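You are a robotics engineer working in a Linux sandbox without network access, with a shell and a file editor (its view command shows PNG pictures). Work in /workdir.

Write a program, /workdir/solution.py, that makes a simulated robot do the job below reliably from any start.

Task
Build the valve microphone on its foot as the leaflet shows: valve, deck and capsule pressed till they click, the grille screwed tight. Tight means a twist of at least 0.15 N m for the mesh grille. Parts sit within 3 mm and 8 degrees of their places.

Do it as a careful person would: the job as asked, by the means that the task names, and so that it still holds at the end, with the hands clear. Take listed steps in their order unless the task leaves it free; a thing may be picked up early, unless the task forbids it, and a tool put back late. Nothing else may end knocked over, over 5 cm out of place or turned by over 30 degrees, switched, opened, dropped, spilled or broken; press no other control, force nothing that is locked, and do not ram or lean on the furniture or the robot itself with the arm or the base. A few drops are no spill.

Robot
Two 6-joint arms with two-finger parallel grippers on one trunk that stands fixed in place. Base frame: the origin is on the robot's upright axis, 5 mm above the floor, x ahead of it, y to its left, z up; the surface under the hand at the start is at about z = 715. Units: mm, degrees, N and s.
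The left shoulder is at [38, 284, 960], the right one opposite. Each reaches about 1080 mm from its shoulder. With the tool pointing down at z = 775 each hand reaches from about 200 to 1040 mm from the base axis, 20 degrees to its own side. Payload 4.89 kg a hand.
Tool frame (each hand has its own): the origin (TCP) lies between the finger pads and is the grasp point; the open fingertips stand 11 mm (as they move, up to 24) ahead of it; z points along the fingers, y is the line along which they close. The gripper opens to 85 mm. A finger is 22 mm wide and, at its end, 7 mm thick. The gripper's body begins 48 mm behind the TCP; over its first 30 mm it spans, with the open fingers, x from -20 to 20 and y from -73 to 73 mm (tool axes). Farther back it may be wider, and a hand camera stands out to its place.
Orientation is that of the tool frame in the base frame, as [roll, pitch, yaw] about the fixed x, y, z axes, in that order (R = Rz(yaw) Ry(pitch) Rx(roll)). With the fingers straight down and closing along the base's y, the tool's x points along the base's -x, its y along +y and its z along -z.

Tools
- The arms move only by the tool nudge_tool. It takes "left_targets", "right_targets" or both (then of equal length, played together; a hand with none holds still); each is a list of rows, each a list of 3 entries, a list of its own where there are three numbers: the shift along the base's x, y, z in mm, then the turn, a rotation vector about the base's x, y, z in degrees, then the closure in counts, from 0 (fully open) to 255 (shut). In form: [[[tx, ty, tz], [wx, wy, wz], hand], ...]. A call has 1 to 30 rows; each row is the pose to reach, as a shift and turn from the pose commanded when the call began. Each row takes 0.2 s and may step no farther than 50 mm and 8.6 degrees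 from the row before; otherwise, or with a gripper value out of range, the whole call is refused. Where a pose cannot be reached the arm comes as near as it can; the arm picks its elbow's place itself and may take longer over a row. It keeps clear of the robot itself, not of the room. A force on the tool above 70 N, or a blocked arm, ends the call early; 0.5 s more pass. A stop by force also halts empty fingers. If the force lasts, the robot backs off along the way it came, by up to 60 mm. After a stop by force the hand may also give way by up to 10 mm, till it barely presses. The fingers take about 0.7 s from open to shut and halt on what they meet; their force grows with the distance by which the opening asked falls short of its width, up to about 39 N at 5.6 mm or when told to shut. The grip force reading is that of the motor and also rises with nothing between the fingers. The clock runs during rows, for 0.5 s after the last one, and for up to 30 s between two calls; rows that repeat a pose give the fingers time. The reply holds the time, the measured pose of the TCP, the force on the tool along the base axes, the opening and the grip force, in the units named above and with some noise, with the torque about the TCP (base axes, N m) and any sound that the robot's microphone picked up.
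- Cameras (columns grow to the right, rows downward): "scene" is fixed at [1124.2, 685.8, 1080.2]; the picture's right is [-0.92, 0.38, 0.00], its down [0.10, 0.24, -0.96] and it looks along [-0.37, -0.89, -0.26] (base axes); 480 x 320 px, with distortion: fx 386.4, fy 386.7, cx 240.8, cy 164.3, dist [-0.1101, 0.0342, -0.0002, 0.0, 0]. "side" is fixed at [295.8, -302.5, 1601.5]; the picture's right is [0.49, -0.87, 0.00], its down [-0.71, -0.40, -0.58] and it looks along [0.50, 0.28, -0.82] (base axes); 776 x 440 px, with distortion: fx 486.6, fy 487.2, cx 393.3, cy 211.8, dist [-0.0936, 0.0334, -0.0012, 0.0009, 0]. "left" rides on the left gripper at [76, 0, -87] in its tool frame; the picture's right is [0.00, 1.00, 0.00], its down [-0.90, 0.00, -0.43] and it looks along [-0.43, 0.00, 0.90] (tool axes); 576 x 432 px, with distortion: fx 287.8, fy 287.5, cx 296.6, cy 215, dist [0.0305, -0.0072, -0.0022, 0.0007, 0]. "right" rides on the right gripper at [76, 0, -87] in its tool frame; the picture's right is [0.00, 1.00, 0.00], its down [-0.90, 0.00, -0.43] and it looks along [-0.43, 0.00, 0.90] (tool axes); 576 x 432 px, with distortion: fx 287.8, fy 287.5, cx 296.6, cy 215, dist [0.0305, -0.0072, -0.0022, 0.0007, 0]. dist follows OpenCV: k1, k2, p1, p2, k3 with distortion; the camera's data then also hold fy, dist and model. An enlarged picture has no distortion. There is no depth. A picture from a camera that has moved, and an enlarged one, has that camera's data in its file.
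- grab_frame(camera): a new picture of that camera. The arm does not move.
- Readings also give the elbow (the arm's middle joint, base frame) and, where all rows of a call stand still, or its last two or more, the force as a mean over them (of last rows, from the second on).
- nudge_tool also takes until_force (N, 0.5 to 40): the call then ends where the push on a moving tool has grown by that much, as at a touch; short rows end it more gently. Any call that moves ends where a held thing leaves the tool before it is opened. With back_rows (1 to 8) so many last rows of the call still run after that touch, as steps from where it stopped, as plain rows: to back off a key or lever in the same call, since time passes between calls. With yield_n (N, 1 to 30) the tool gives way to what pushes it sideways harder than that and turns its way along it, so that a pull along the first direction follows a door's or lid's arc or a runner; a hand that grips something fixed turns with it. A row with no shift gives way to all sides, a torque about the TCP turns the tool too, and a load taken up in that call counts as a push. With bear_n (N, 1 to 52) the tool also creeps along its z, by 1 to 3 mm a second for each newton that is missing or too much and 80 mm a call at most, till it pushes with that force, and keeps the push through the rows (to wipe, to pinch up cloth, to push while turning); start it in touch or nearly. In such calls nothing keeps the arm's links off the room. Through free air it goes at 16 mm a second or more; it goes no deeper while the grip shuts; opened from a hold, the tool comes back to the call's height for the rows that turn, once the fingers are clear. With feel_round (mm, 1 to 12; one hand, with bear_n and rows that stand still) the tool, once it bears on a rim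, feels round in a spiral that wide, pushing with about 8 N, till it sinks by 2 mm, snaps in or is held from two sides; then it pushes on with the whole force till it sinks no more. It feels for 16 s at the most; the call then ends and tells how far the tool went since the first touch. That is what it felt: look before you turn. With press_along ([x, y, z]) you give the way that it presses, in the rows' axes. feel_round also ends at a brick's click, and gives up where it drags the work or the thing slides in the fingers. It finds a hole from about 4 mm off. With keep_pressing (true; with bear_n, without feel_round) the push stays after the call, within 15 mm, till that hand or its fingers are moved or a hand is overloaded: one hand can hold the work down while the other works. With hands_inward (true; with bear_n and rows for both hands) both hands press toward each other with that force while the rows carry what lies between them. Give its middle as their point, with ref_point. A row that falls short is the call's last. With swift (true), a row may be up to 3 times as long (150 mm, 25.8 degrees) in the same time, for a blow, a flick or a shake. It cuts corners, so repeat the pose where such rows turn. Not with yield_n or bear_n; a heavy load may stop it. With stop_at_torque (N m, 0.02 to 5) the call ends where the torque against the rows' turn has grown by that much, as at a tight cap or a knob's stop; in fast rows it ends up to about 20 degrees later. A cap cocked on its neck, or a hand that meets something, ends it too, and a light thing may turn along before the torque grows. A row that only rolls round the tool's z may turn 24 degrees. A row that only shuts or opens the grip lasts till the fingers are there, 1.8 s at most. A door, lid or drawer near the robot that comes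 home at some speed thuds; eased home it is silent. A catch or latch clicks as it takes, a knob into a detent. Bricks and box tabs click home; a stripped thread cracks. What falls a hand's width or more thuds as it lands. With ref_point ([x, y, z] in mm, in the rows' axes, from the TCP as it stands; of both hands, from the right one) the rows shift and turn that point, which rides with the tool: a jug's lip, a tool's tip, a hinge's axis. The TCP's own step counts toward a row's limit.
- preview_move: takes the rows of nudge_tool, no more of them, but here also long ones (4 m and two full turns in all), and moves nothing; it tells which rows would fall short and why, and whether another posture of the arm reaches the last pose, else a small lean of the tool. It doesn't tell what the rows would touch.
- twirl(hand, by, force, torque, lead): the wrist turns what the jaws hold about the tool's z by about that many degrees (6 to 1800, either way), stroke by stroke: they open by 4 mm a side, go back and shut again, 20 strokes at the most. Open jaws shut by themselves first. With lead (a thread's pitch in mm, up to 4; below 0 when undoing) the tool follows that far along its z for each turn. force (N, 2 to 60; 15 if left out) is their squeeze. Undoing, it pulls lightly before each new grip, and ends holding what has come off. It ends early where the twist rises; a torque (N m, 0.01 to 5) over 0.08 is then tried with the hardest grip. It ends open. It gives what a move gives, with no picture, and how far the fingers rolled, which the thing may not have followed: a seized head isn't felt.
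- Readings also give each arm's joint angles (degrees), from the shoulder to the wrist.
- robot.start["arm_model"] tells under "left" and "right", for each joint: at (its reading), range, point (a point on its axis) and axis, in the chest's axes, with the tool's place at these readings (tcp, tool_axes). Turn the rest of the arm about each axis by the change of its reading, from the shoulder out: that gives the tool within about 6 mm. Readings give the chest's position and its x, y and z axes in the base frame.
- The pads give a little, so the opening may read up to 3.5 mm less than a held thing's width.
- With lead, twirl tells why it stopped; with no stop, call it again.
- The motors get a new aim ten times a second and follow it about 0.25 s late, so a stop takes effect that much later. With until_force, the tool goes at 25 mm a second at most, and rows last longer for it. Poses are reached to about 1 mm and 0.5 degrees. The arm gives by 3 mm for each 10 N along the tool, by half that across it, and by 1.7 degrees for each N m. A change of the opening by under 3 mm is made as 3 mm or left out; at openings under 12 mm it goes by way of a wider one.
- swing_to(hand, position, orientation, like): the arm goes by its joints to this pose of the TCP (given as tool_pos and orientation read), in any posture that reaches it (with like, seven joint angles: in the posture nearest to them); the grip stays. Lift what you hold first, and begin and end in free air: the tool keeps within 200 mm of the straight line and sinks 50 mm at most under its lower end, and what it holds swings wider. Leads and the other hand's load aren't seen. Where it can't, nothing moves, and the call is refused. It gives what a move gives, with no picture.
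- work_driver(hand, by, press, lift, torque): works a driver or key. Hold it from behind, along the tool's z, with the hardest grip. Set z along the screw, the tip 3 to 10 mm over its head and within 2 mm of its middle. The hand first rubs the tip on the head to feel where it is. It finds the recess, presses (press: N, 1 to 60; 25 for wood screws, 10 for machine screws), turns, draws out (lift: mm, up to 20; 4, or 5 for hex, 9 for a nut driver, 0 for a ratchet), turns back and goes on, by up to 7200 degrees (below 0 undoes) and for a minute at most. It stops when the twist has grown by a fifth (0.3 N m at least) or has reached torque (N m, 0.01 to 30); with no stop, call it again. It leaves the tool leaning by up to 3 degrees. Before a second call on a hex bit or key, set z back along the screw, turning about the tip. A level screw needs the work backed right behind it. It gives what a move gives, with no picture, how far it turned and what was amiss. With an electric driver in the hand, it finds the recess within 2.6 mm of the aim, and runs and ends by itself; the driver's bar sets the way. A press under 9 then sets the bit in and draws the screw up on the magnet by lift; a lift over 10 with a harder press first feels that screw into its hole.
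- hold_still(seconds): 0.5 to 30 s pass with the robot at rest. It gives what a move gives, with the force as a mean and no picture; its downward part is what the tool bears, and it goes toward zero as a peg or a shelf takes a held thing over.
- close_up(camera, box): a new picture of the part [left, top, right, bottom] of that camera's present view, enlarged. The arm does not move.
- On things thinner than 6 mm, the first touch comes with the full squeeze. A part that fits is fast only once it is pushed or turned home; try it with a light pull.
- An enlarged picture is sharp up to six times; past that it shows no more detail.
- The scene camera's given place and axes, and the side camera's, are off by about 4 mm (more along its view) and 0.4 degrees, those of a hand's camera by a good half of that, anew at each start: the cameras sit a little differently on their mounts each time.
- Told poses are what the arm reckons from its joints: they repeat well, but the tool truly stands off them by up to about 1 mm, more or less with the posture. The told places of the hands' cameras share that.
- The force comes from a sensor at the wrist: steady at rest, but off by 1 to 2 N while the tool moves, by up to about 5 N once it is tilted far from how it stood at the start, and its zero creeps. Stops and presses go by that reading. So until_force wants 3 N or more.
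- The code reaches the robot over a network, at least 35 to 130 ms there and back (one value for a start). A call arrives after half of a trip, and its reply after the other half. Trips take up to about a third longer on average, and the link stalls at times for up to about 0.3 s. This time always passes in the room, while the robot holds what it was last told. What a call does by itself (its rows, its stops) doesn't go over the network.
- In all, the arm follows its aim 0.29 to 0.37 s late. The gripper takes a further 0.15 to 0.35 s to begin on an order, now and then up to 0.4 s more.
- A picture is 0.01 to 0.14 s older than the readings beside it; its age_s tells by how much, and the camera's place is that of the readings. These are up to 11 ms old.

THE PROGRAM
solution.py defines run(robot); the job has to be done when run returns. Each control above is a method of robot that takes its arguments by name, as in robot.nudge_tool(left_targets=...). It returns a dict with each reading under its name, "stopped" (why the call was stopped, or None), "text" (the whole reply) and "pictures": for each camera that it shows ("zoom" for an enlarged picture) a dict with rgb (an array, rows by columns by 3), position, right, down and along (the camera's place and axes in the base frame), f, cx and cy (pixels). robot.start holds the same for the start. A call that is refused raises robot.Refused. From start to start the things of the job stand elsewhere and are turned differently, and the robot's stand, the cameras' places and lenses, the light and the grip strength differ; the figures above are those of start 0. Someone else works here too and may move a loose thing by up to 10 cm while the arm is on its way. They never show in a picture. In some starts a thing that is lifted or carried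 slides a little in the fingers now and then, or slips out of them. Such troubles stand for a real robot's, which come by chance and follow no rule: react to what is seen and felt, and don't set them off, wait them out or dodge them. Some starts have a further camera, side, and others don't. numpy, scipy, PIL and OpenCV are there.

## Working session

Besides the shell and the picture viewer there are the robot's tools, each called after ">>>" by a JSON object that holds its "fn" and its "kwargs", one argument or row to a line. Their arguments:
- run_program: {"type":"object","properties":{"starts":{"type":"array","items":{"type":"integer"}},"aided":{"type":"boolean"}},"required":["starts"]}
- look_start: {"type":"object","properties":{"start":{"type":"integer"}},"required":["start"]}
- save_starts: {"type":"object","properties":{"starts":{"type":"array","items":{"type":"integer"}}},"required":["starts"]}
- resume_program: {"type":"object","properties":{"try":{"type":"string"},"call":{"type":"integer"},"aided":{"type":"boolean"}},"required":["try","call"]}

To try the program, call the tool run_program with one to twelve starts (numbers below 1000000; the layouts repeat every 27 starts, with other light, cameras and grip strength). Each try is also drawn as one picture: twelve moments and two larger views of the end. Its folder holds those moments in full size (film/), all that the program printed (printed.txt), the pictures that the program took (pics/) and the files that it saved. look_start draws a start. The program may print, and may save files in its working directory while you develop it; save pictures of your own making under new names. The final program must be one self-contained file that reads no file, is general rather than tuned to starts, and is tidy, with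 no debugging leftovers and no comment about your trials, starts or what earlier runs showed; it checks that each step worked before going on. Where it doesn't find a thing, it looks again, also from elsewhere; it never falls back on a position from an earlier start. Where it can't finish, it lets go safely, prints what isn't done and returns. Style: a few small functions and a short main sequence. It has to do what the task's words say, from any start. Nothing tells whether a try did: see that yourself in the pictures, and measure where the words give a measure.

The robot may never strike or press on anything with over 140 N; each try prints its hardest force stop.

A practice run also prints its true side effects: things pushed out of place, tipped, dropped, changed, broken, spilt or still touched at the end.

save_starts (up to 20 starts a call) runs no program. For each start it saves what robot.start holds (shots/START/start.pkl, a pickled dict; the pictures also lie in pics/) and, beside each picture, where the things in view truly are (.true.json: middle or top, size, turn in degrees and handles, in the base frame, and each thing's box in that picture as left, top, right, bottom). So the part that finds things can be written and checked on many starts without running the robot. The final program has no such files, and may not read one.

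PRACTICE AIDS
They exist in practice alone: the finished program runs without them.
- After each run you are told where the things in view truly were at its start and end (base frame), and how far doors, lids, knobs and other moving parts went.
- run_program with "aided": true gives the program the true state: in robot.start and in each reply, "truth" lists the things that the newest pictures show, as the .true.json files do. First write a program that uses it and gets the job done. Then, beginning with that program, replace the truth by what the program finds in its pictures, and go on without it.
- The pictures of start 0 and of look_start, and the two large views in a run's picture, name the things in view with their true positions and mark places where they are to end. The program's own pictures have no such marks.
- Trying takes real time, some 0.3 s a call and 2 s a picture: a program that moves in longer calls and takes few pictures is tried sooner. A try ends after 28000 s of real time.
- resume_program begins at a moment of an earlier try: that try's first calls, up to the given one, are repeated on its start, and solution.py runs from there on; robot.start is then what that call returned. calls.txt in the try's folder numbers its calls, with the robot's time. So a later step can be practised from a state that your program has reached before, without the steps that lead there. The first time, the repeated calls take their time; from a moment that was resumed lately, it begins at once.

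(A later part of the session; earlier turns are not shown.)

```bash
cd /workdir && wc -l src/*.py && cat src/p9_job.py
```

```text
  251 src/p1_base.py
  146 src/p2_shapes.py
  177 src/p3_fit.py
  104 src/p4_stereo.py
  158 src/p5_plan.py
  130 src/p6_find.py
  136 src/p7_survey.py
  147 src/p8_grasp.py
  396 src/p9_job.py
 1645 total


# ---------------------------------------------------------------- handling the parts

def examine(world, arm, part):
    """Measure a loose part from close by; gives it as it is, and the views."""
    others = world.others(part)
    arm.open_to(85)
    views = (views_of(world, arm, part.middle, part.reach + 16, (200, 260), 2, 20)
             or views_of(world, arm, part.middle, part.reach + 16, (330, 400), 2, 12))
    fits = []
    for start in both_ways(part):
        swivels = [shift(*start.middle) @ turn(z=angle) @ shift(*-start.middle) for angle in (0, -5, 5)]
        fit = best([slide(placed(start, swivel @ start.pose), views, grid(18, 1.2), others) for swivel in swivels], 1)[0]
        fit.swell = 0
        locate(fit, views, [4, 4, 3, 3, 3, 0.01, 1], fit.pose[:3, :3], others, 85, slack=5, reaches=(1.3, 0.8, 0.5, 0.3))
        fits += both_ways(fit)
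    part = max((slide(fit, views, hiders=others) for fit in fits), key=lambda fit: fit.evidence)
    if abs(part.pose[2, 2]) > 0.999:
        upright = turn(*np.degrees(np.cross(part.pose[:3, 2], UP)) * np.sign(part.pose[2, 2]))
        part.pose = shift(*part.middle) @ upright @ shift(*-part.middle) @ part.pose
    spread = [1, 1, 1, sway(part), sway(part), 0.01, 0.5]
    if locate(part, views, spread, part.pose[:3, :3], others, 85) < 0.45 or abs(part.swell) > 3:
        raise Lost('the %s is not where it was' % part.name)
    if part.name == 'card':
        part = keyed(part, views, others)
    else:
        part.pose, part.spin_known = part.pose @ turn(z=bearing(part.pose[2, :3])), False
    world.parts[part.name] = part
    return part, views


def both_ways(part):
    return [part, placed(part, part.pose @ end_for_end(part))]


def sway(part):
    """By how many degrees a loose part's axis may be off: not at all if it stands squarely."""
    return 0.01 if abs(part.pose[2, 2]) > 0.9999 else 0.5


def keyed(part, views, hiders=()):
    """The part, turned so that its two holes lie as the views show them."""
    part = spun(part, views, hiders)
    locate(part, views, [0.5, 0.5, 0.5, sway(part), sway(part), 4, 0.01], part.pose[:3, :3], hiders)
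    part.spin_known = True
    return part


def pick(world, arm, part, grip, views):
    """Take the part with this grip, after a last look, and lift it."""
    arm.opening = min(grip.width + OPENING, 85)
    arm.open_to(arm.opening)
    travel(world, arm, part.pose @ grip.pose @ shift(z=-STANDOFF))
    last, others = arm.look(part.middle, part.reach + 10), world.others(part)
    spread = [1, 1, 1, sway(part), sway(part), 2 if part.name == 'card' else 0.01, 0.7]
    if locate(copy.copy(part), [last], spread, part.pose[:3, :3], others, arm.width, slack=2) < 0.4:
        raise Lost('the %s has been moved' % part.name)
    locate(part, views + [last], spread, part.pose[:3, :3], others, arm.width)
    arm.go(part.pose @ grip.pose @ shift(z=-25), until_force=8)
    arm.go(part.pose @ grip.pose, mm=2.5, until_force=6)
    held = inv(arm.pose) @ part.pose
    held[1, 3] -= apply(held, grip.pose[None, :3, 3] * UP)[0, 1]
    arm.open_to(grip.width - 5 if part.name == 'foam' else 0)
    if abs(arm.width + 2 - grip.width) > 4.5:
        raise Lost('the fingers missed the %s' % part.name)
    arm.part, arm.held, arm.gripped = part, held, held
    lift(world, arm)
    arm.clicks_owed = int(part.name in CLICKING)
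    check_hold(arm)


def lift(world, arm):
    """Raise the held part till it is free; let go if it holds fast."""
    name = arm.part.name
    if arm.move(shift(z=headroom(world, arm.part, arm.part.pose)) @ arm.pose, mm=5, until_force=6)['stopped']:
        let_go(arm)
        arm.clicks_owed = 0
        raise Lost('the %s does not come free' % name)


def check_hold(arm):
    """See how the part now sits between the fingers, unless they squeeze it out of shape."""
    part = arm.part
    if part.name == 'foam':
        return
    views = [arm.look(part.middle, part.reach + 9)]
    across, axis = arm.pose[:3, 1], part.pose[:3, 2]
    axes = Rotation.from_matrix(np.c_[np.cross(across, axis), across, axis]).as_matrix()
    spin = 3 if part.name == 'card' else 0.01
    firm, slid = (placed(part, arm.pose @ arm.gripped) for _ in range(2))
    firm.support = locate(firm, views, [0.5, 0.5, 0.6, 0.1, 1, spin, 0.7], axes, width=arm.width, slack=1.5)
    slid.support = locate(slid, views, [1.5, 0.5, 5, 0.3, 6, spin, 0.7], axes, width=arm.width, slack=9,
                          reaches=(2, 1.3, 0.8, 0.5, 0.3, 0.2))
    fit = slid if slid.support > firm.support + 0.1 else firm
    if fit.support < 0.4:
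        raise Lost('the %s does not sit in the fingers as it should' % part.name)
    part.pose, arm.held = fit.pose, inv(arm.pose) @ fit.pose
    if fit is slid:
        arm.gripped = arm.held


def let_go(arm):
    """Open the fingers a little and draw them back."""
    arm.part = None
    arm.open_to(arm.opening)
    arm.go(arm.pose @ shift(z=-STANDOFF), mm=15)


def best_turn(world, arm, goals):
    """Of these poses for the held part, the one with the most room for the arm."""
    rise = headroom(world, arm.part, goals[0])
    poses = np.array(goals) @ inv(arm.held)
    costs = awkwardness(world, arm, poses, arm.width + 2, rise) + outlook(world, arm.part, np.array(goals))
    if costs.min() >= NEVER:
        raise NoWay('the %s cannot be put there with this grip' % arm.part.name)
    return goals[np.argmin(costs + 0.2 * norm(poses[:, :3, 0] - arm.pose[:3, 0], axis=1))]


def set_down(world, arm):
    """Put the held part on a free spot: upright if the grip allows, else on its side."""
    part, pads_level = arm.part, turn(z=90 - bearing(arm.held[1, :3]))
    for tilts in (*rests(part), (180,)):
        with contextlib.suppress(NoWay):
            goal = best_turn(world, arm, np.vstack([spins(stand) for stand in stands(world, arm, part, tilts)]) @ pads_level)
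            travel(world, arm, shift(z=45) @ goal @ inv(arm.held))
            arm.go(shift(z=6) @ goal @ inv(arm.held), mm=10)
            arm.move(shift(z=-8) @ goal @ inv(arm.held), mm=1.5, until_force=3)
            return let_go(arm)
    raise NoWay('there is no place to put the %s down' % part.name)


def show_underside(world, arm):
    """Let the other hand's camera find the holes under the held deck."""
    viewer, deck = world.partner(arm), arm.part
    poses = [frame((x, 30 * arm.side + y, world.table + z)) @ turn(z=-yaw * arm.side) @ turn(y=-tilt) @ DOWN
             for z in (230, 280) for y in (0, 100) for x in (560, 480) for yaw, tilt in ((90, 60), (70, 70))]
    poses = [pose for pose in poses if world.clearance(arm, joints_for(arm.side, pose[None]))[0] > 30]
    for _ in visit(world, arm, poses):
        spots = viewpoints(world, viewer, deck.middle, (260, 310), 999, (50, 60, 70, 80), (0,), 25)
        spots.sort(key=lambda pose: unit((pose @ viewer.eye)[:3, 3] - deck.middle) @ deck.pose[:3, 2])
        for _ in visit(world, viewer, spots[:6:2]):
            views, fit = [viewer.look(deck.middle, deck.reach + 14)], copy.copy(deck)
            if locate(fit, views, [4, 4, 4, 1, 1, 0.01, 0.5], fit.pose[:3, :3], slack=9) > 0.35:
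                spin = turn(z=difference(deck.pose, keyed(fit, views).pose)[1] @ deck.pose[:3, 2])
                arm.held, arm.gripped, deck.spin_known = arm.held @ spin, arm.gripped @ spin, True
                return park(world, viewer, world.foot.middle)
        park(world, viewer, world.foot.middle)
    raise Trouble('the holes under the deck were not seen')


def plan_fetch(world, arms, part, reluctance):
    """The arm and the grip to take the part with, and whether it can be built in with that grip."""
    options = [(0, world.builder, None)] + [
        (reluctance * (k + 1) + 10 * (arm is not world.builder), arm, tilts)
        for k, tilts in enumerate(rests(part)) for arm in arms if k == 0 or part.pose[2, 2] < 0.5]
    cost, chosen = np.inf, (None, None, False)
    for extra, arm, tilts in options:
        if arm in arms and extra < cost:
            grip = plan_grasp(world, arm, part, stands(world, arm, part, tilts) if tilts else seats(world, part))
            if grip and grip.cost + extra < cost:
                cost, chosen = grip.cost + extra, (arm, grip, not tilts)
    return chosen


def fetch(world, name):
    """End with the part in the building hand, held so that it can be built in; turn or pass it over if need be."""
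    for reluctance in (25, 30, 60, 120, 240):
        armless = copy.copy(world)
        armless.arms = []
        arm, _, _ = plan_fetch(armless, [world.builder, world.partner(world.builder)], world.parts[name], reluctance)
        if not arm:
            break
        park(world, world.partner(arm), world.parts[name].middle)
        part, views = examine(world, arm, world.parts[name])
        _, grip, final = plan_fetch(world, [arm], part, reluctance)
        if grip:
            pick(world, arm, part, grip, views)
            if final:
                return
            set_down(world, arm)
    raise Lost('the %s cannot be gripped where it seems to be' % name)


# ---------------------------------------------------------------- building

# How far above its seat a part may stand before it is pressed or screwed home.
PROUD = collections.defaultdict(lambda: 2.5, valve=7.3, grille=6.5, foam=35)
CLICK_FORCES, GENTLE_FORCES = (12, 20, 28, 36, 44) + (52,) * 10, (7,)
TIGHT = 0.32


def check_foot(world, arm):
    """Measure the foot from where the hand stands; tells whether it is still in its place."""
    foot = copy.copy(world.foot)
    foot.pose = shift(z=world.level(foot.middle[None])[0] - foot.pose[2, 3]) @ foot.pose
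    views = [arm.look(foot.pose[:3, 3] + UP * 0.45 * foot.height, 0.9 * foot.reach)]
    there = locate(foot, views, [2, 2, 0.15, 0.01, 0.01, 2, 0.3], hiders=[arm.part], width=arm.width, slack=6,
                   reaches=(1.3, 0.8, 0.5, 0.3, 0.2)) > 0.45
    if there:
        world.parts['foot'] = foot
    return there


def lower(world, arm):
    """Bring the held part over its seat and down; tells whether it got there."""
    name = arm.part.name
    height, guided = np.array(SEATS[name]) * world.size
    goals = [pose for seat in seats(world, arm.part) for pose in spins(seat)[::HALF_TURN if name in KEYED else 1]]
    seat = inv(world.foot.pose) @ best_turn(world, arm, goals)

    def tool(above):
        return world.foot.pose @ shift(z=above) @ seat @ inv(arm.held)
    travel(world, arm, tool(world.foot.height - height + 20))
    for above in sorted({world.foot.height + 12, guided + 6}, reverse=True):
        arm.ease(tool(above - height), until_force=5)
        check_hold(arm)
        if not check_foot(world, arm):
            lift(world, arm)
            seek_foot(world, arm)
            return False
    arm.go(tool(guided - height + 3))
    arm.move(tool(PROUD[name] - 7.5), mm=2.5, until_force=4)
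    for feel in (0, 0, 1.5, 2.5):
        if arm.pose[2, 3] > tool(PROUD[name])[2, 3]:
            if feel:
                arm.bear([arm.pose] * 3, 9, feel_round=feel)
            arm.move(shift(z=tool(-12)[2, 3] - arm.pose[2, 3]) @ arm.pose, mm=2.5, until_force=17 if name == 'valve' else 9)
    if arm.pose[2, 3] > tool(PROUD[name])[2, 3] or norm((arm.pose - tool(0))[:2, 3]) > 4:
        lift(world, arm)
        return False
    return True


def insert(world, arm):
    """Put the held part on the foot and let go of it."""
    part = arm.part
    if not any(lower(world, arm) for _ in range(3)):
        raise Trouble('the %s does not go into its place' % part.name)
    let_go(arm)
    if check_seat(world, arm, part) > PROUD[part.name] + 2.5:
        raise Trouble('the %s sits askew' % part.name)


def above_seat(world, part):
    """How far above its seat the part stands; NEVER unless it is upright on the foot's axis."""
    offsets = [inv(seat @ shift(z=part.height / 2)) @ part.pose @ shift(z=part.height / 2) for seat in seats(world, part)]
    return min(abs(o[2, 3]) if norm(o[:2, 3]) < 3 and o[2, 2] > 0.99 else NEVER for o in offsets)


def check_seat(world, arm, part):
    """Look at a part on the foot; gives how far it stands above its seat."""
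    views = [arm.look(part.middle, part.reach + 15)]
    if locate(part, views, [0.5, 0.5, 3, 0.5, 0.5, 0.01, 0.2], hiders=[world.foot], width=arm.width, slack=5) < 0.4:
        raise Lost('the %s is not on the foot' % part.name)
    return above_seat(world, part)


def press(world, arm, part, forces):
    """Push straight on the top of what is built with the shut fingers, harder and then rocking, till it clicks."""
    top = max(seats(world, part)[0][2, 3] + part.height - world.foot.pose[2, 3], world.foot.height)
    options = [(3 * cost + extra, pose) for *tilt, cost in TILTS[:9]
               for poses in [spins(world.foot.pose) @ pads_at(top + 1, 0, *tilt)]
               for pose, extra in zip(poses, awkwardness(world, arm, poses, 0, 40, [part.name], back=0)
                                      + 0.2 * norm(poses[:, :3, 0] - arm.pose[:3, 0], axis=1))]
    cost, goal = min(options, key=lambda option: option[0])
    if cost >= NEVER:
        raise NoWay('there is no room to press the %s' % part.name)
    arm.open_to(0)
    travel(world, arm, shift(z=PROUD[part.name] + 20) @ goal)
    arm.move(shift(z=-8) @ goal, mm=2.5, until_force=4)
    for k, force in enumerate(forces):
        rock = 0.25 * max(k - 6, 0) * turn(z=90 * k)[:3, 0]
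        arm.bear([shift(*rock + UP * (arm.pose - goal)[2, 3]) @ goal] * 10, force)
        if arm.clicks_owed <= 0:
            break
    for _ in range(2):
        arm.go(shift(z=35) @ goal, mm=10)
    arm.open_to(60)


def plan_stroke(world, arm, grille):
    """The grip's width, and the tool poses of as long a clockwise stroke on the grille as the arm can make."""
    axis = frame(grille.pose[:3, 3], world.foot.pose[:3, :3])
    for grip in grips(grille):
        poses = axis @ np.array([turn(z=-angle) for angle in range(0, 600, 8)]) @ grip.pose
        free = awkwardness(world, arm, poses, grip.width, 5, [grille.name]) < 15
        runs = [[pose for pose, _ in run] for usable, run in itertools.groupby(zip(poses, free), lambda pair: pair[1])
                if usable]
        if runs and len(max(runs, key=len)) > 7:
            return grip.width, max(runs, key=len)[:30]
    raise NoWay('there is no room to turn the grille')


def screw(world, arm, grille):
    """Run the grille down stroke by stroke; then tighten it, bearing down so that the foot does not turn along."""
    width, stroke = plan_stroke(world, arm, grille)
    arm.opening = width + OPENING
    arm.open_to(arm.opening)
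    travel(world, arm, stroke[0] @ shift(z=-STANDOFF))
    arm.go(stroke[0], mm=5, until_force=6)
    snug, push = False, 9
    for _ in range(400 // len(stroke)):
        zero = arm.torque[2]
        arm.open_to(0)
        if abs(arm.width + 2 - width) > 4.5:
            raise Lost('the fingers missed the grille')
        if snug:
            for pose in (pose for pair in zip(stroke, stroke[1:8]) for pose in between(*pair, degrees=3)):
                unhindered(arm.bear([pose] * 3, push))
                if arm.torque[2] - zero > TIGHT:
                    return let_go(arm)
            snug, push = False, push + 4
            if push > 30:
                break
        else:
            snug = arm.bear(stroke[1:], 3, stop_at_torque=0.08)['stopped']
        reached = np.argmin([norm(difference(arm.pose, pose)[1]) for pose in stroke])
        arm.open_to(arm.opening)
        unhindered(arm.follow(stroke[reached::-1]))
    raise Trouble('the grille does not get tight')


def build_in(world, name):
    """Do one step of the leaflet."""
    arm = world.builder
    if name not in world.parts:
        raise Lost('the %s has not been found' % name)
    if above_seat(world, world.parts[name]) > PROUD[name] + 2.5:
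        fetch(world, name)
        if name == 'deck':
            show_underside(world, arm)
        park(world, world.partner(arm), world.foot.middle)
        insert(world, arm)
    part = world.parts[name]
    if name == 'grille':
        screw(world, arm, part)
        check_seat(world, arm, part)
    if arm.clicks_owed > 0 or above_seat(world, part) > 2:
        press(world, arm, part, CLICK_FORCES if arm.clicks_owed > 0 else GENTLE_FORCES)
        check_seat(world, arm, part)
    if arm.clicks_owed > 0 if name in CLICKING else above_seat(world, part) > 2.5:
        raise Trouble('the %s did not go home' % name)
    world.parts['foot'] = Part('foot', world.size, world.foot.pose, (*world.foot.built, world.parts.pop(name).name))


# ---------------------------------------------------------------- the job

def empty_hands(world):
    """Put down what a hand still holds, and open it."""
    for arm in world.arms:
        if arm.part:
            lift(world, arm)
            set_down(world, arm)
        elif arm.closure:
            let_go(arm)
        arm.open_to(85)


def insist(world, task, *names):
    """Do a task; after a mishap, free the hands, seek what was lost and begin again."""
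    mishap = None
    for attempt in range(9):
        try:
            if mishap:
                empty_hands(world)
            if names and (isinstance(mishap, Lost) or attempt % 3 == 2):
                near = [world.parts[name].middle for name in names if name in world.parts]
                if attempt % 3 == 2:
                    seek_foot(world, world.builder)
                if not find_parts(world, names, *near):
                    raise Lost('the %s is nowhere to be seen' % names)
            return task(world, *names)
        except Trouble as trouble:
            print('Mishap:', trouble)
            mishap = trouble
            world.mishaps += [arm.pose for arm in world.arms]
    raise mishap


def withdraw(world):
    empty_hands(world)
    for arm in world.arms if world.parts else ():
        park(world, arm, world.foot.middle)


def run(robot):
    world = World([Arm(robot, name) for name in SIDES])
    try:
        insist(world, survey)
        for name in SEATS:
            insist(world, build_in, name)
    except Trouble as trouble:
        print('Stopped, because %s. Not built in: %s.' % (trouble, ', '.join(world.to_do)))
    with contextlib.suppress(Trouble):
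        insist(world, withdraw)
```

```bash
cd /workdir && cat src/p1_base.py src/p2_shapes.py
```

```text
import collections
import contextlib
import copy
import functools
import itertools
import re

import cv2
import numpy as np
from numpy.linalg import inv, norm
from scipy import ndimage
from scipy.spatial import cKDTree
from scipy.spatial.transform import Rotation


class Trouble(Exception):
    """A step did not work."""


class NoWay(Trouble):
    """A move could not be planned."""


class Lost(Trouble):
    """A part is not where it was thought to be."""


# ---------------------------------------------------------------- poses (4 x 4, mm, degrees)

def frame(position=(0, 0, 0), axes=np.eye(3)):
    pose = np.eye(4)
    pose[:3, :3], pose[:3, 3] = axes, position
    return pose


def shift(x=0, y=0, z=0):
    return frame((x, y, z))


def turn(x=0, y=0, z=0):
    return frame(axes=Rotation.from_rotvec((x, y, z), degrees=True).as_matrix())


def step(six):
    return shift(*six[:3]) @ turn(*six[3:6])


def apply(pose, points):
    return points @ np.swapaxes(pose[..., :3, :3], -1, -2) + pose[..., None, :3, 3]


def unit(v):
    return v / (norm(v, axis=-1, keepdims=True) + 1e-12)


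def bearing(v):
    return np.degrees(np.arctan2(v[1], v[0]))


def difference(start, goal):
    """The shift and the rotation vector, in base axes, that lead from start to goal."""
    rotation = Rotation.from_matrix(goal[:3, :3] @ start[:3, :3].T)
    return goal[:3, 3] - start[:3, 3], rotation.as_rotvec(degrees=True)


def between(start, goal, mm=45, degrees=8):
    """Poses on the straight way to goal, without start."""
    move, rotation = difference(start, goal)
    n = int(np.ceil(max(norm(move) / mm, norm(rotation) / degrees, 1)))
    return [frame(start[:3, 3] + move * k, turn(*rotation * k)[:3, :3] @ start[:3, :3])
            for k in np.arange(1, n + 1) / n]


DOWN = turn(y=180)
UP = np.array([0, 0, 1.0])


# ---------------------------------------------------------------- the arms

SIDES = {'left': 1, 'right': -1}
UPPER_ARM, FOREARM, WRIST_STEP, WRIST_SIDE, HAND_LENGTH = 425, 392, 100, 134, 242
JOINT_RANGE = np.array([[-160, -85, 15, -55, 25, -166], [160, 105, 156, 260, 155, 166]])


def arm_base(side):
    return np.array([60, 420 * side, 960.0])


def arm_plane(heading):
    zero = np.zeros_like(heading)
    return (np.stack([np.cos(heading), np.sin(heading), zero], -1),
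            np.stack([-np.sin(heading), np.cos(heading), zero], -1))


def dot(a, b):
    return (a * b).sum(-1)


def joints_for(side, poses, leeway=0):
    """Joint angles that reach the tool poses, NaN where none do."""
    x, y, z, at = (poses[..., :3, k] for k in range(4))
    wrist = at - HAND_LENGTH * z - arm_base(side)
    with np.errstate(invalid='ignore'):
        heading = (np.arctan2(wrist[..., 1], wrist[..., 0])
                   + side * np.arcsin(WRIST_SIDE / norm(wrist[..., :2], axis=-1)))
        ahead, across = arm_plane(heading)
        link = unit(np.cross(z, across))
        out, up = dot(wrist - WRIST_STEP * link, ahead), (wrist - WRIST_STEP * link)[..., 2]
        elbow = np.arccos((out ** 2 + up ** 2 - UPPER_ARM ** 2 - FOREARM ** 2) / (2 * UPPER_ARM * FOREARM))
        lift = np.arctan2(out, up) - np.arctan2(FOREARM * np.sin(elbow), UPPER_ARM + FOREARM * np.cos(elbow))
        q = np.degrees(np.stack([
            -side * heading, lift, elbow, lift + elbow + np.arctan2(link[..., 2], dot(link, ahead)),
            np.arccos(side * dot(z, across)), np.arctan2(-side * dot(y, link), -dot(x, link))], -1))
        within = ((q >= JOINT_RANGE[0] - leeway) & (q <= JOINT_RANGE[1] + leeway)).all(-1, keepdims=True)
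    return np.where(within, q, np.nan)


def chain(side, joints):
    """The tool poses at these joint angles, and the two ends of each of the arm's links."""
    q = np.radians(np.moveaxis(joints, -1, 0))[..., None]
    ahead, across = arm_plane(-side * q[0, ..., 0])
    inward = -side * across
    base = arm_base(side) + 0 * ahead
    elbow = base + UPPER_ARM * (np.sin(q[1]) * ahead + np.cos(q[1]) * UP)
    end = elbow + FOREARM * (np.sin(q[1] + q[2]) * ahead + np.cos(q[1] + q[2]) * UP)
    link = np.cos(q[3] - q[1] - q[2]) * ahead + np.sin(q[3] - q[1] - q[2]) * UP
    wrist = end + WRIST_STEP * link + WRIST_SIDE * inward
    z = side * np.cos(q[4]) * across + np.sin(q[4]) * np.cross(across, link)
    x = -np.cos(q[5]) * link + side * np.sin(q[5]) * np.cross(z, link)
    poses = np.zeros(z.shape[:-1] + (4, 4))
    poses[..., :3, :] = np.stack([x, np.cross(z, x), z, wrist + HAND_LENGTH * z], -1)
    poses[..., 3, 3] = 1
    return poses, [(base + 138 * inward, elbow + 138 * inward), (elbow + 147 * inward, elbow + 27 * inward),
                   (elbow + 7 * inward, end + 7 * inward), (end - 13 * inward, end + WRIST_SIDE * inward),
                   (wrist - 120 * link, wrist), (wrist - 20 * z, wrist + 110 * z)]


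def fingertip(width):
    """How far the fingertips stand ahead of the TCP at this opening."""
    return np.sqrt(57.15 ** 2 - (width / 2 - 4.9) ** 2) - 32.04


def camera_pose(picture):
    axes = np.array([picture[k] for k in ('right', 'down', 'along')], float).T
    return frame(picture['position'], Rotation.from_matrix(axes).as_matrix())


def lens_matrix(picture):
    return np.array([[picture['f'], 0, picture['cx']], [0, picture['f'], picture['cy']], [0, 0, 1]])


def unhindered(reply):
    if reply['stopped']:
        raise Trouble(reply['stopped'])


class Arm:
    """An arm with its camera; part is what it holds, and held the pose of that in the tool frame."""

    def __init__(self, robot, name):
        self.robot, self.name, self.side = robot, name, SIDES[name]
        self.closure, self.opening, self.clicks_owed = 0, 85, 0
        self.part = self.held = self.gripped = None
        self.read(robot.start)
        self.lens = robot.start['pictures'][name]
        self.eye = self.told_eye = inv(self.pose) @ camera_pose(self.lens)

    def call(self, tool, **arguments):
        try:
            return getattr(self.robot, tool)(**arguments)
        except self.robot.Refused as refusal:
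            raise Trouble('%s was refused: %s' % (tool, refusal)) from None

    def read(self, reply):
        axes = Rotation.from_euler('xyz', reply[self.name + '_orientation'], degrees=True).as_matrix()
        self.stand(frame(reply[self.name + '_tool_pos'], axes))
        self.width = reply[self.name + '_width']
        self.force = np.array(reply[self.name + '_contact_force'])
        self.torque = np.array(reply[self.name + '_wrist_torque'])
        heard = ''.join(re.findall('heard:.*', reply['text']))
        self.clicks_owed += heard.count('pop') - heard.count('snap') - heard.count('click')
        if self.part and ('left the tool' in (reply['stopped'] or '') or self.width < 4):
            name, self.part = self.part.name, None
            raise Lost('the %s slipped out of the fingers' % name)
        return reply

    def stand(self, pose):
        self.pose = pose
        if self.part:
            self.part.pose = pose @ self.held

    @property
    def joints(self):
        return joints_for(self.side, self.pose, leeway=30)

    def follow(self, poses, degrees=8.5, **options):
        """Go through the poses, up to the first stop; gives the last reply."""
        while True:
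            poses = between(self.pose, poses[0], 49, degrees) + list(poses[1:])
            rows = [[*(v.tolist() for v in difference(self.pose, pose)), self.closure] for pose in poses[:30]]
            reply, poses = self.read(self.call('nudge_tool', **{self.name + '_targets': rows}, **options)), poses[30:]
            if reply['stopped'] or not poses:
                return reply

    def move(self, goal, mm=45, **options):
        return self.follow(between(self.pose, goal, mm), **options)

    def go(self, goal, mm=45, **options):
        """A straight move on which nothing should be met."""
        unhindered(self.move(goal, mm, **options))

    def ease(self, goal, **options):
        """Come down on the goal in rows that are short enough to leave no lag, yet not skipped."""
        poses = between(self.pose, shift(z=5) @ goal, 12) if self.pose[2, 3] > goal[2, 3] + 7 else []
        unhindered(self.follow(poses + [shift(z=2.4) @ goal, goal], **options))

    def bear(self, poses, force, **options):
        """Go through the poses while pushing down with this force."""
        return self.follow(poses, bear_n=force, press_along=[0, 0, -1], **options)

    def open_to(self, width):
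        self.closure = int(np.clip(round((85 - width) * 3), 0, 255))
        return self.follow([self.pose])

    def photograph(self, box):
        picture = self.call('close_up', camera=self.name, box=[int(v) for v in box])['pictures']['zoom']
        self.stand(camera_pose(picture) @ inv(self.told_eye))
        return View(picture['rgb'], lens_matrix(picture), self.pose, self.eye)

    def look(self, point=None, radius=None):
        """An undistorted picture of the whole view, or of so much round a point."""
        size = np.array(self.lens['rgb'].shape[1::-1])
        middle, half = size / 2, size / 2
        if point is not None:
            seen = lens_matrix(self.lens) @ apply(inv(self.pose @ self.eye), np.array([point]))[0]
            half = half * np.clip(2 * radius * self.lens['f'] / seen[2] / size[1], 1 / 6, 1)
            middle = np.clip(seen[:2] / seen[2], half, size - half)
        return self.photograph([*(middle - half), *(middle + half)])

    def look_closely(self):
        """The view above the fingers at three times the size, put together from enlarged pictures."""
        whole, size = self.look(), np.array(self.lens['rgb'].shape[1::-1])
        enlarge, shape = np.diag([3.0, 3, 1]), (3 * whole.size[0], 2 * whole.size[1])
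        rgb = cv2.warpAffine(whole.rgb, enlarge[:2], shape, borderMode=cv2.BORDER_REPLICATE)
        for corner in itertools.product((0, 0.32, 0.64), (0, 0.32)):
            tile = self.photograph([*(size * corner), *(size * np.add(corner, 0.36))])
            warp = (enlarge @ whole.matrix @ inv(tile.matrix))[:2]
            inside = cv2.warpAffine(np.ones(tile.size[::-1], 'u1'), warp, shape, flags=cv2.INTER_NEAREST) > 0
            patch = cv2.warpAffine(tile.rgb, warp, shape, borderMode=cv2.BORDER_REPLICATE)[inside]
            rgb[inside] = np.minimum(patch * (rgb[inside].mean(0) / patch.mean(0)), 255)
        return View(rgb, enlarge @ whole.matrix, self.pose, self.eye)


# ---------------------------------------------------------------- the parts' shapes

# Each part is a few turned bodies at nominal size, upright as it is built in: (x of the body's axis,
# whether it is opaque, profile). A profile lists (radius, height, 1 for a sharp edge).
RODS = (15.2, -15.2)
BODIES = {
    'foot': [(0, True, [(0, 0, 0), (57.9, 0, 1), (57.9, 10.85, 1), (14, 17, 0), (11.5, 17, 0), (11.5, 38, 0),
                        (24, 38, 1), (24, 44.06, 1), (20.18, 44.06, 1), (20.18, 49.33, 1), (12.59, 49.33, 1),
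                        (12.59, 56.96, 1), (11.17, 56.96, 1), (11.17, 49.33, 1), (0, 49.33, 0)]),
             *[(x, True, [(0, 49, 0), (2.11, 49, 0), (2.11, 133.02, 1), (1.29, 134.1, 1), (0, 134.1, 0)])
               for x in RODS]],
    'can': [(0, True, [(0, 0, 0), (9.6, 0, 1), (10.54, 1.1, 1), (10.54, 21.5, 1), (9.6, 22.6, 1), (6.91, 22.6, 1),
                       (0, 22.6, 0)])],
    'card': [(0, True, [(0, 0, 0), (19.67, 0, 1), (19.67, 2.82, 1), (11.8, 2.82, 1), (11.8, 13.89, 1),
                        (9.11, 13.89, 1), (9.11, 2.82, 1), (0, 2.82, 0)]),
             *[(x, False, [(2.65, 2.82, 1)]) for x in RODS]],
    'valve': [(0, True, [(0, 0, 0), (8, 0, 0), (8.93, 1.1, 1), (8.93, 12.1, 1), (5.44, 12.1, 0), (5.44, 35, 0),
                         (7.78, 35, 0), (7.78, 37.45, 1), (0, 37.45, 0)]),
              (0, False, [(0, 13, 0), (8.9, 13, 0), (8.9, 37, 0), (7, 42, 0), (0, 44.8, 0)])],
    'deck': [(0, True, [(0, 0, 0), (19.75, 0, 1), (19.75, 9.73, 1), (19.75, 17.65, 1), (5.18, 17.65, 1),
                        (5.18, 9.73, 1), (0, 9.73, 0)]),
             *[(x, False, [(2.5, 0, 1)]) for x in RODS]],
    'capsule': [(0, True, [(0, 0, 0), (3.9, 0, 1), (4.95, 1.1, 1), (4.95, 7.4, 1), (14.95, 7.4, 1),
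                           (14.95, 18.15, 1), (13.97, 19.3, 1), (11.34, 19.3, 1), (0, 19.3, 0)])],
    'ring': [(0, True, [(20.6, 0, 1), (24.2, 0, 1), (24.2, 9.8, 1), (20.6, 9.8, 1), (20.6, 0, 0)])],
    'tube': [(0, True, [(20.6, 0, 1), (24, 0, 1), (24, 83.5, 1), (20.6, 83.5, 1), (20.6, 0, 0)])],
    'grille': [(0, True, [(20, 0, 1), (24.28, 0, 1), (24.28, 10.2, 1), (24.28, 39.7, 1), (21.95, 45.4, 1),
                          (12, 49.6, 0), (0, 50, 0), (0, 42, 0), (20, 42, 0), (20, 0, 0)])],
    'foam': [(0, True, [(24.8, 0, 1), (29.47, 0, 1), (29.47, 35.8, 1), (27, 43.8, 0), (18.9, 49.8, 0), (0, 52, 0),
                        (0, 36, 0), (24.8, 36, 0), (24.8, 0, 0)])],
    'holder': [(0, True, [(6, 0, 0), (12, 0, 1), (12, 9.5, 1), (6, 9.5, 1), (6, 0, 0)])],
}

# The leaflet's steps: how high above the foot's sole each part sits, and how high it begins to be guided.
SEATS = {'can': (49.6, 57), 'card': (72.2, 134.1), 'valve': (75.5, 85.8), 'deck': (128.9, 134.1),
         'capsule': (140.3, 146.8), 'ring': (44.4, 146.8), 'tube': (54.3, 146.8), 'grille': (139, 147),
         'foam': (153, 189)}
CLICKING = ('valve', 'deck', 'capsule')
KEYED = ('card', 'deck')
REVERSIBLE = ('ring', 'tube')


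class Lathe:
    """One turned body."""

    def __init__(self, x, opaque, profile, size, raised=0):
        self.x, self.opaque, self.profile = x * size, opaque, np.add(profile, (0, raised, 0)) * (size, size, 1)
        corners = (self.profile[:, :2] + (0, 100)) * 4
        section = cv2.fillPoly(np.zeros((1400, 680), np.uint8), [np.round(corners * 8).astype(np.int32)], 1, shift=3)
        self.field = (cv2.distanceTransform(1 - section, cv2.DIST_L2, 5)
                      - cv2.distanceTransform(section, cv2.DIST_L2, 5) + section) / 4
        self.circles = self.sweep([(r, z, a, 0, 0, 1) for r, z, sharp in self.profile if sharp
                                   for a in np.linspace(0, 2 * np.pi, int(np.clip(4 * r, 20, 80)), False)])

    def distance(self, points):
        """From the surface, below zero inside; about 100 for all that is far away."""
        row = np.clip(points[..., 2] * 4 + 400.5, 0, 1399).astype(int)
        column = np.minimum(np.hypot(points[..., 0] - self.x, points[..., 1]) * 4 + 0.5, 679).astype(int)
        return self.field[row, column]

    def sweep(self, rows):
        """Points and directions from rows of radius, height, angle and the rates at which these change."""
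        r, z, a, dr, dz, around = np.reshape(rows, (-1, 6)).T
        cos, sin = np.cos(a), np.sin(a)
        return np.stack([np.transpose([self.x + r * cos, r * sin, z]),
                         unit(np.transpose([dr * cos - around * sin, dr * sin + around * cos, dz]))], 1)

    def outline(self, eye):
        """Points and directions along the sharp edges, and along the contour as seen from eye."""
        rows = []
        distance, facing = np.hypot(eye[0] - self.x, eye[1]), np.arctan2(eye[1], eye[0] - self.x)
        for (r, z, _), (dr, dz, _) in zip(self.profile.tolist(), np.diff(self.profile, axis=0).tolist()):
            if dz > 1.5 and abs(r + dr / dz * (eye[2] - z)) < distance:
                aside, n = np.arccos((r + dr / dz * (eye[2] - z)) / distance), min(int(dz / 1.5) + 1, 30)
                rows += [(r + (k + 0.5) / n * dr, z + (k + 0.5) / n * dz, facing + a, dr, dz, 0)
                         for a in (aside, -aside) for k in range(n)]
        return np.vstack([self.circles, self.sweep(rows)])


class Part:
    """A thing of the job: its shape, and its pose (under its middle, z along its axis) once that is known."""

    def __init__(self, name, size, pose=None, built=()):
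        self.name, self.size, self.pose, self.swell = name, size, pose, 0
        self.built, self.spin_known = built, False
        self.bodies = [Lathe(*body, size) for body in BODIES[name]]
        self.bodies += [Lathe(*body, size, SEATS[other][0]) for other in built for body in BODIES[other]]
        corners = np.vstack([body.profile[:, :2] for body in self.bodies])
        self.radius, self.height = corners.max(0)
        self.reach = np.hypot(self.radius, self.height / 2)
        self.rim = np.array([(r * np.cos(a), r * np.sin(a), z) for r, z in self.bodies[0].profile[:, :2] if r
                             for a in np.arange(16) * np.pi / 8])

    @property
    def middle(self):
        return self.pose[:3, 3] + self.pose[:3, 2] * self.height / 2

    def distance(self, points):
        local = apply(inv(self.pose), points)
        return np.min([body.distance(local) for body in self.bodies], 0)

    def hides(self, points, eye):
        """Which points the part hides from eye; both are given in its own frame."""
        way = unit(eye - points)
        nearest = dot(UP * self.height / 2 - points, way)
        depth = np.linspace(np.maximum(nearest - self.reach, 0.7), np.maximum(nearest + self.reach, 0.7),
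                            int(self.reach) + 10)
        ray = points + depth[..., None] * way
        return np.any([(body.distance(ray) < -0.2).any(0) for body in self.bodies if body.opaque], 0)

    def edges(self, eye, most):
        """At most so many points on the edges that show from eye, all in the part's own frame."""
        edges = np.vstack([body.outline(eye) for body in self.bodies])
        edges = edges[::len(edges) // most + 1]
        return edges[~self.hides(edges[:, 0], eye)]


def pad_edges(side):
    """Edges of a fully open finger's pad that its camera sees, in the tool frame."""
    lines = np.array([[(-10.69, 42.5, 6), (-10.69, 42.5, -22)], [(-6, 42.5, 11), (6, 42.5, 11)],
                      [(9.7, 44, 9.72), (9.7, 49, 9.72)], [(10.69, 49.42, 6), (10.69, 49.42, -24)],
                      [(10.69, 44.38, 6), (10.69, 44.38, -24)], [(10.69, 44.5, -25.89), (10.69, 49, -25.89)]])
    return np.array([(a + k * (b - a), unit(b - a)) for a, b in lines * (1, side, 1) for k in np.linspace(0, 1, 14)])


@functools.lru_cache(maxsize=None)
def hand_balls(width):
    """The hand at this opening as balls (x, y, z, radius) in the tool frame."""
    half, tip = width / 2, fingertip(width)
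    knuckle = 54 + width / 8
    bars = [(7.5, (half + 3.5, tip - 3.5), (half + 3.5, tip - 34), 3.5),
            (5.5, (half + 6, tip - 11), (half + 6, tip - 36), 5.7),
            (8, (half + 10, tip - 42), (half + 10, tip - 42), 7.5),
            (14, (half + 7, tip - 46), (13, -72), 6.5),
            (5, (half + 16, tip - 45), (knuckle, -52), 10.5),
            (5, (knuckle, -52), (knuckle - 5, -78), 11),
            (5, (knuckle - 5, -78), (30, -80), 11),
            (14, (3, -55), (14, -55), 7)]
    balls = [(x, side * y, z, r) for wide, a, b, r in bars for side in (1, -1)
             for x in np.linspace(-wide, wide, int(2 * wide / r / 1.3) + 2)
             for y, z in np.linspace(a, b, int(norm(np.subtract(a, b)) / r / 1.1) + 1)]
    body = [(0, 0, -80, 26), (0, 0, -103, 40), (0, 0, -130, 44), (45, 0, -118, 12), (60, 0, -110, 12)]
    camera = [(x, y, z, 14) for x, z in ((73, -100), (86, -94)) for y in (-4, 4)]
    return np.array(balls + body + camera)
```

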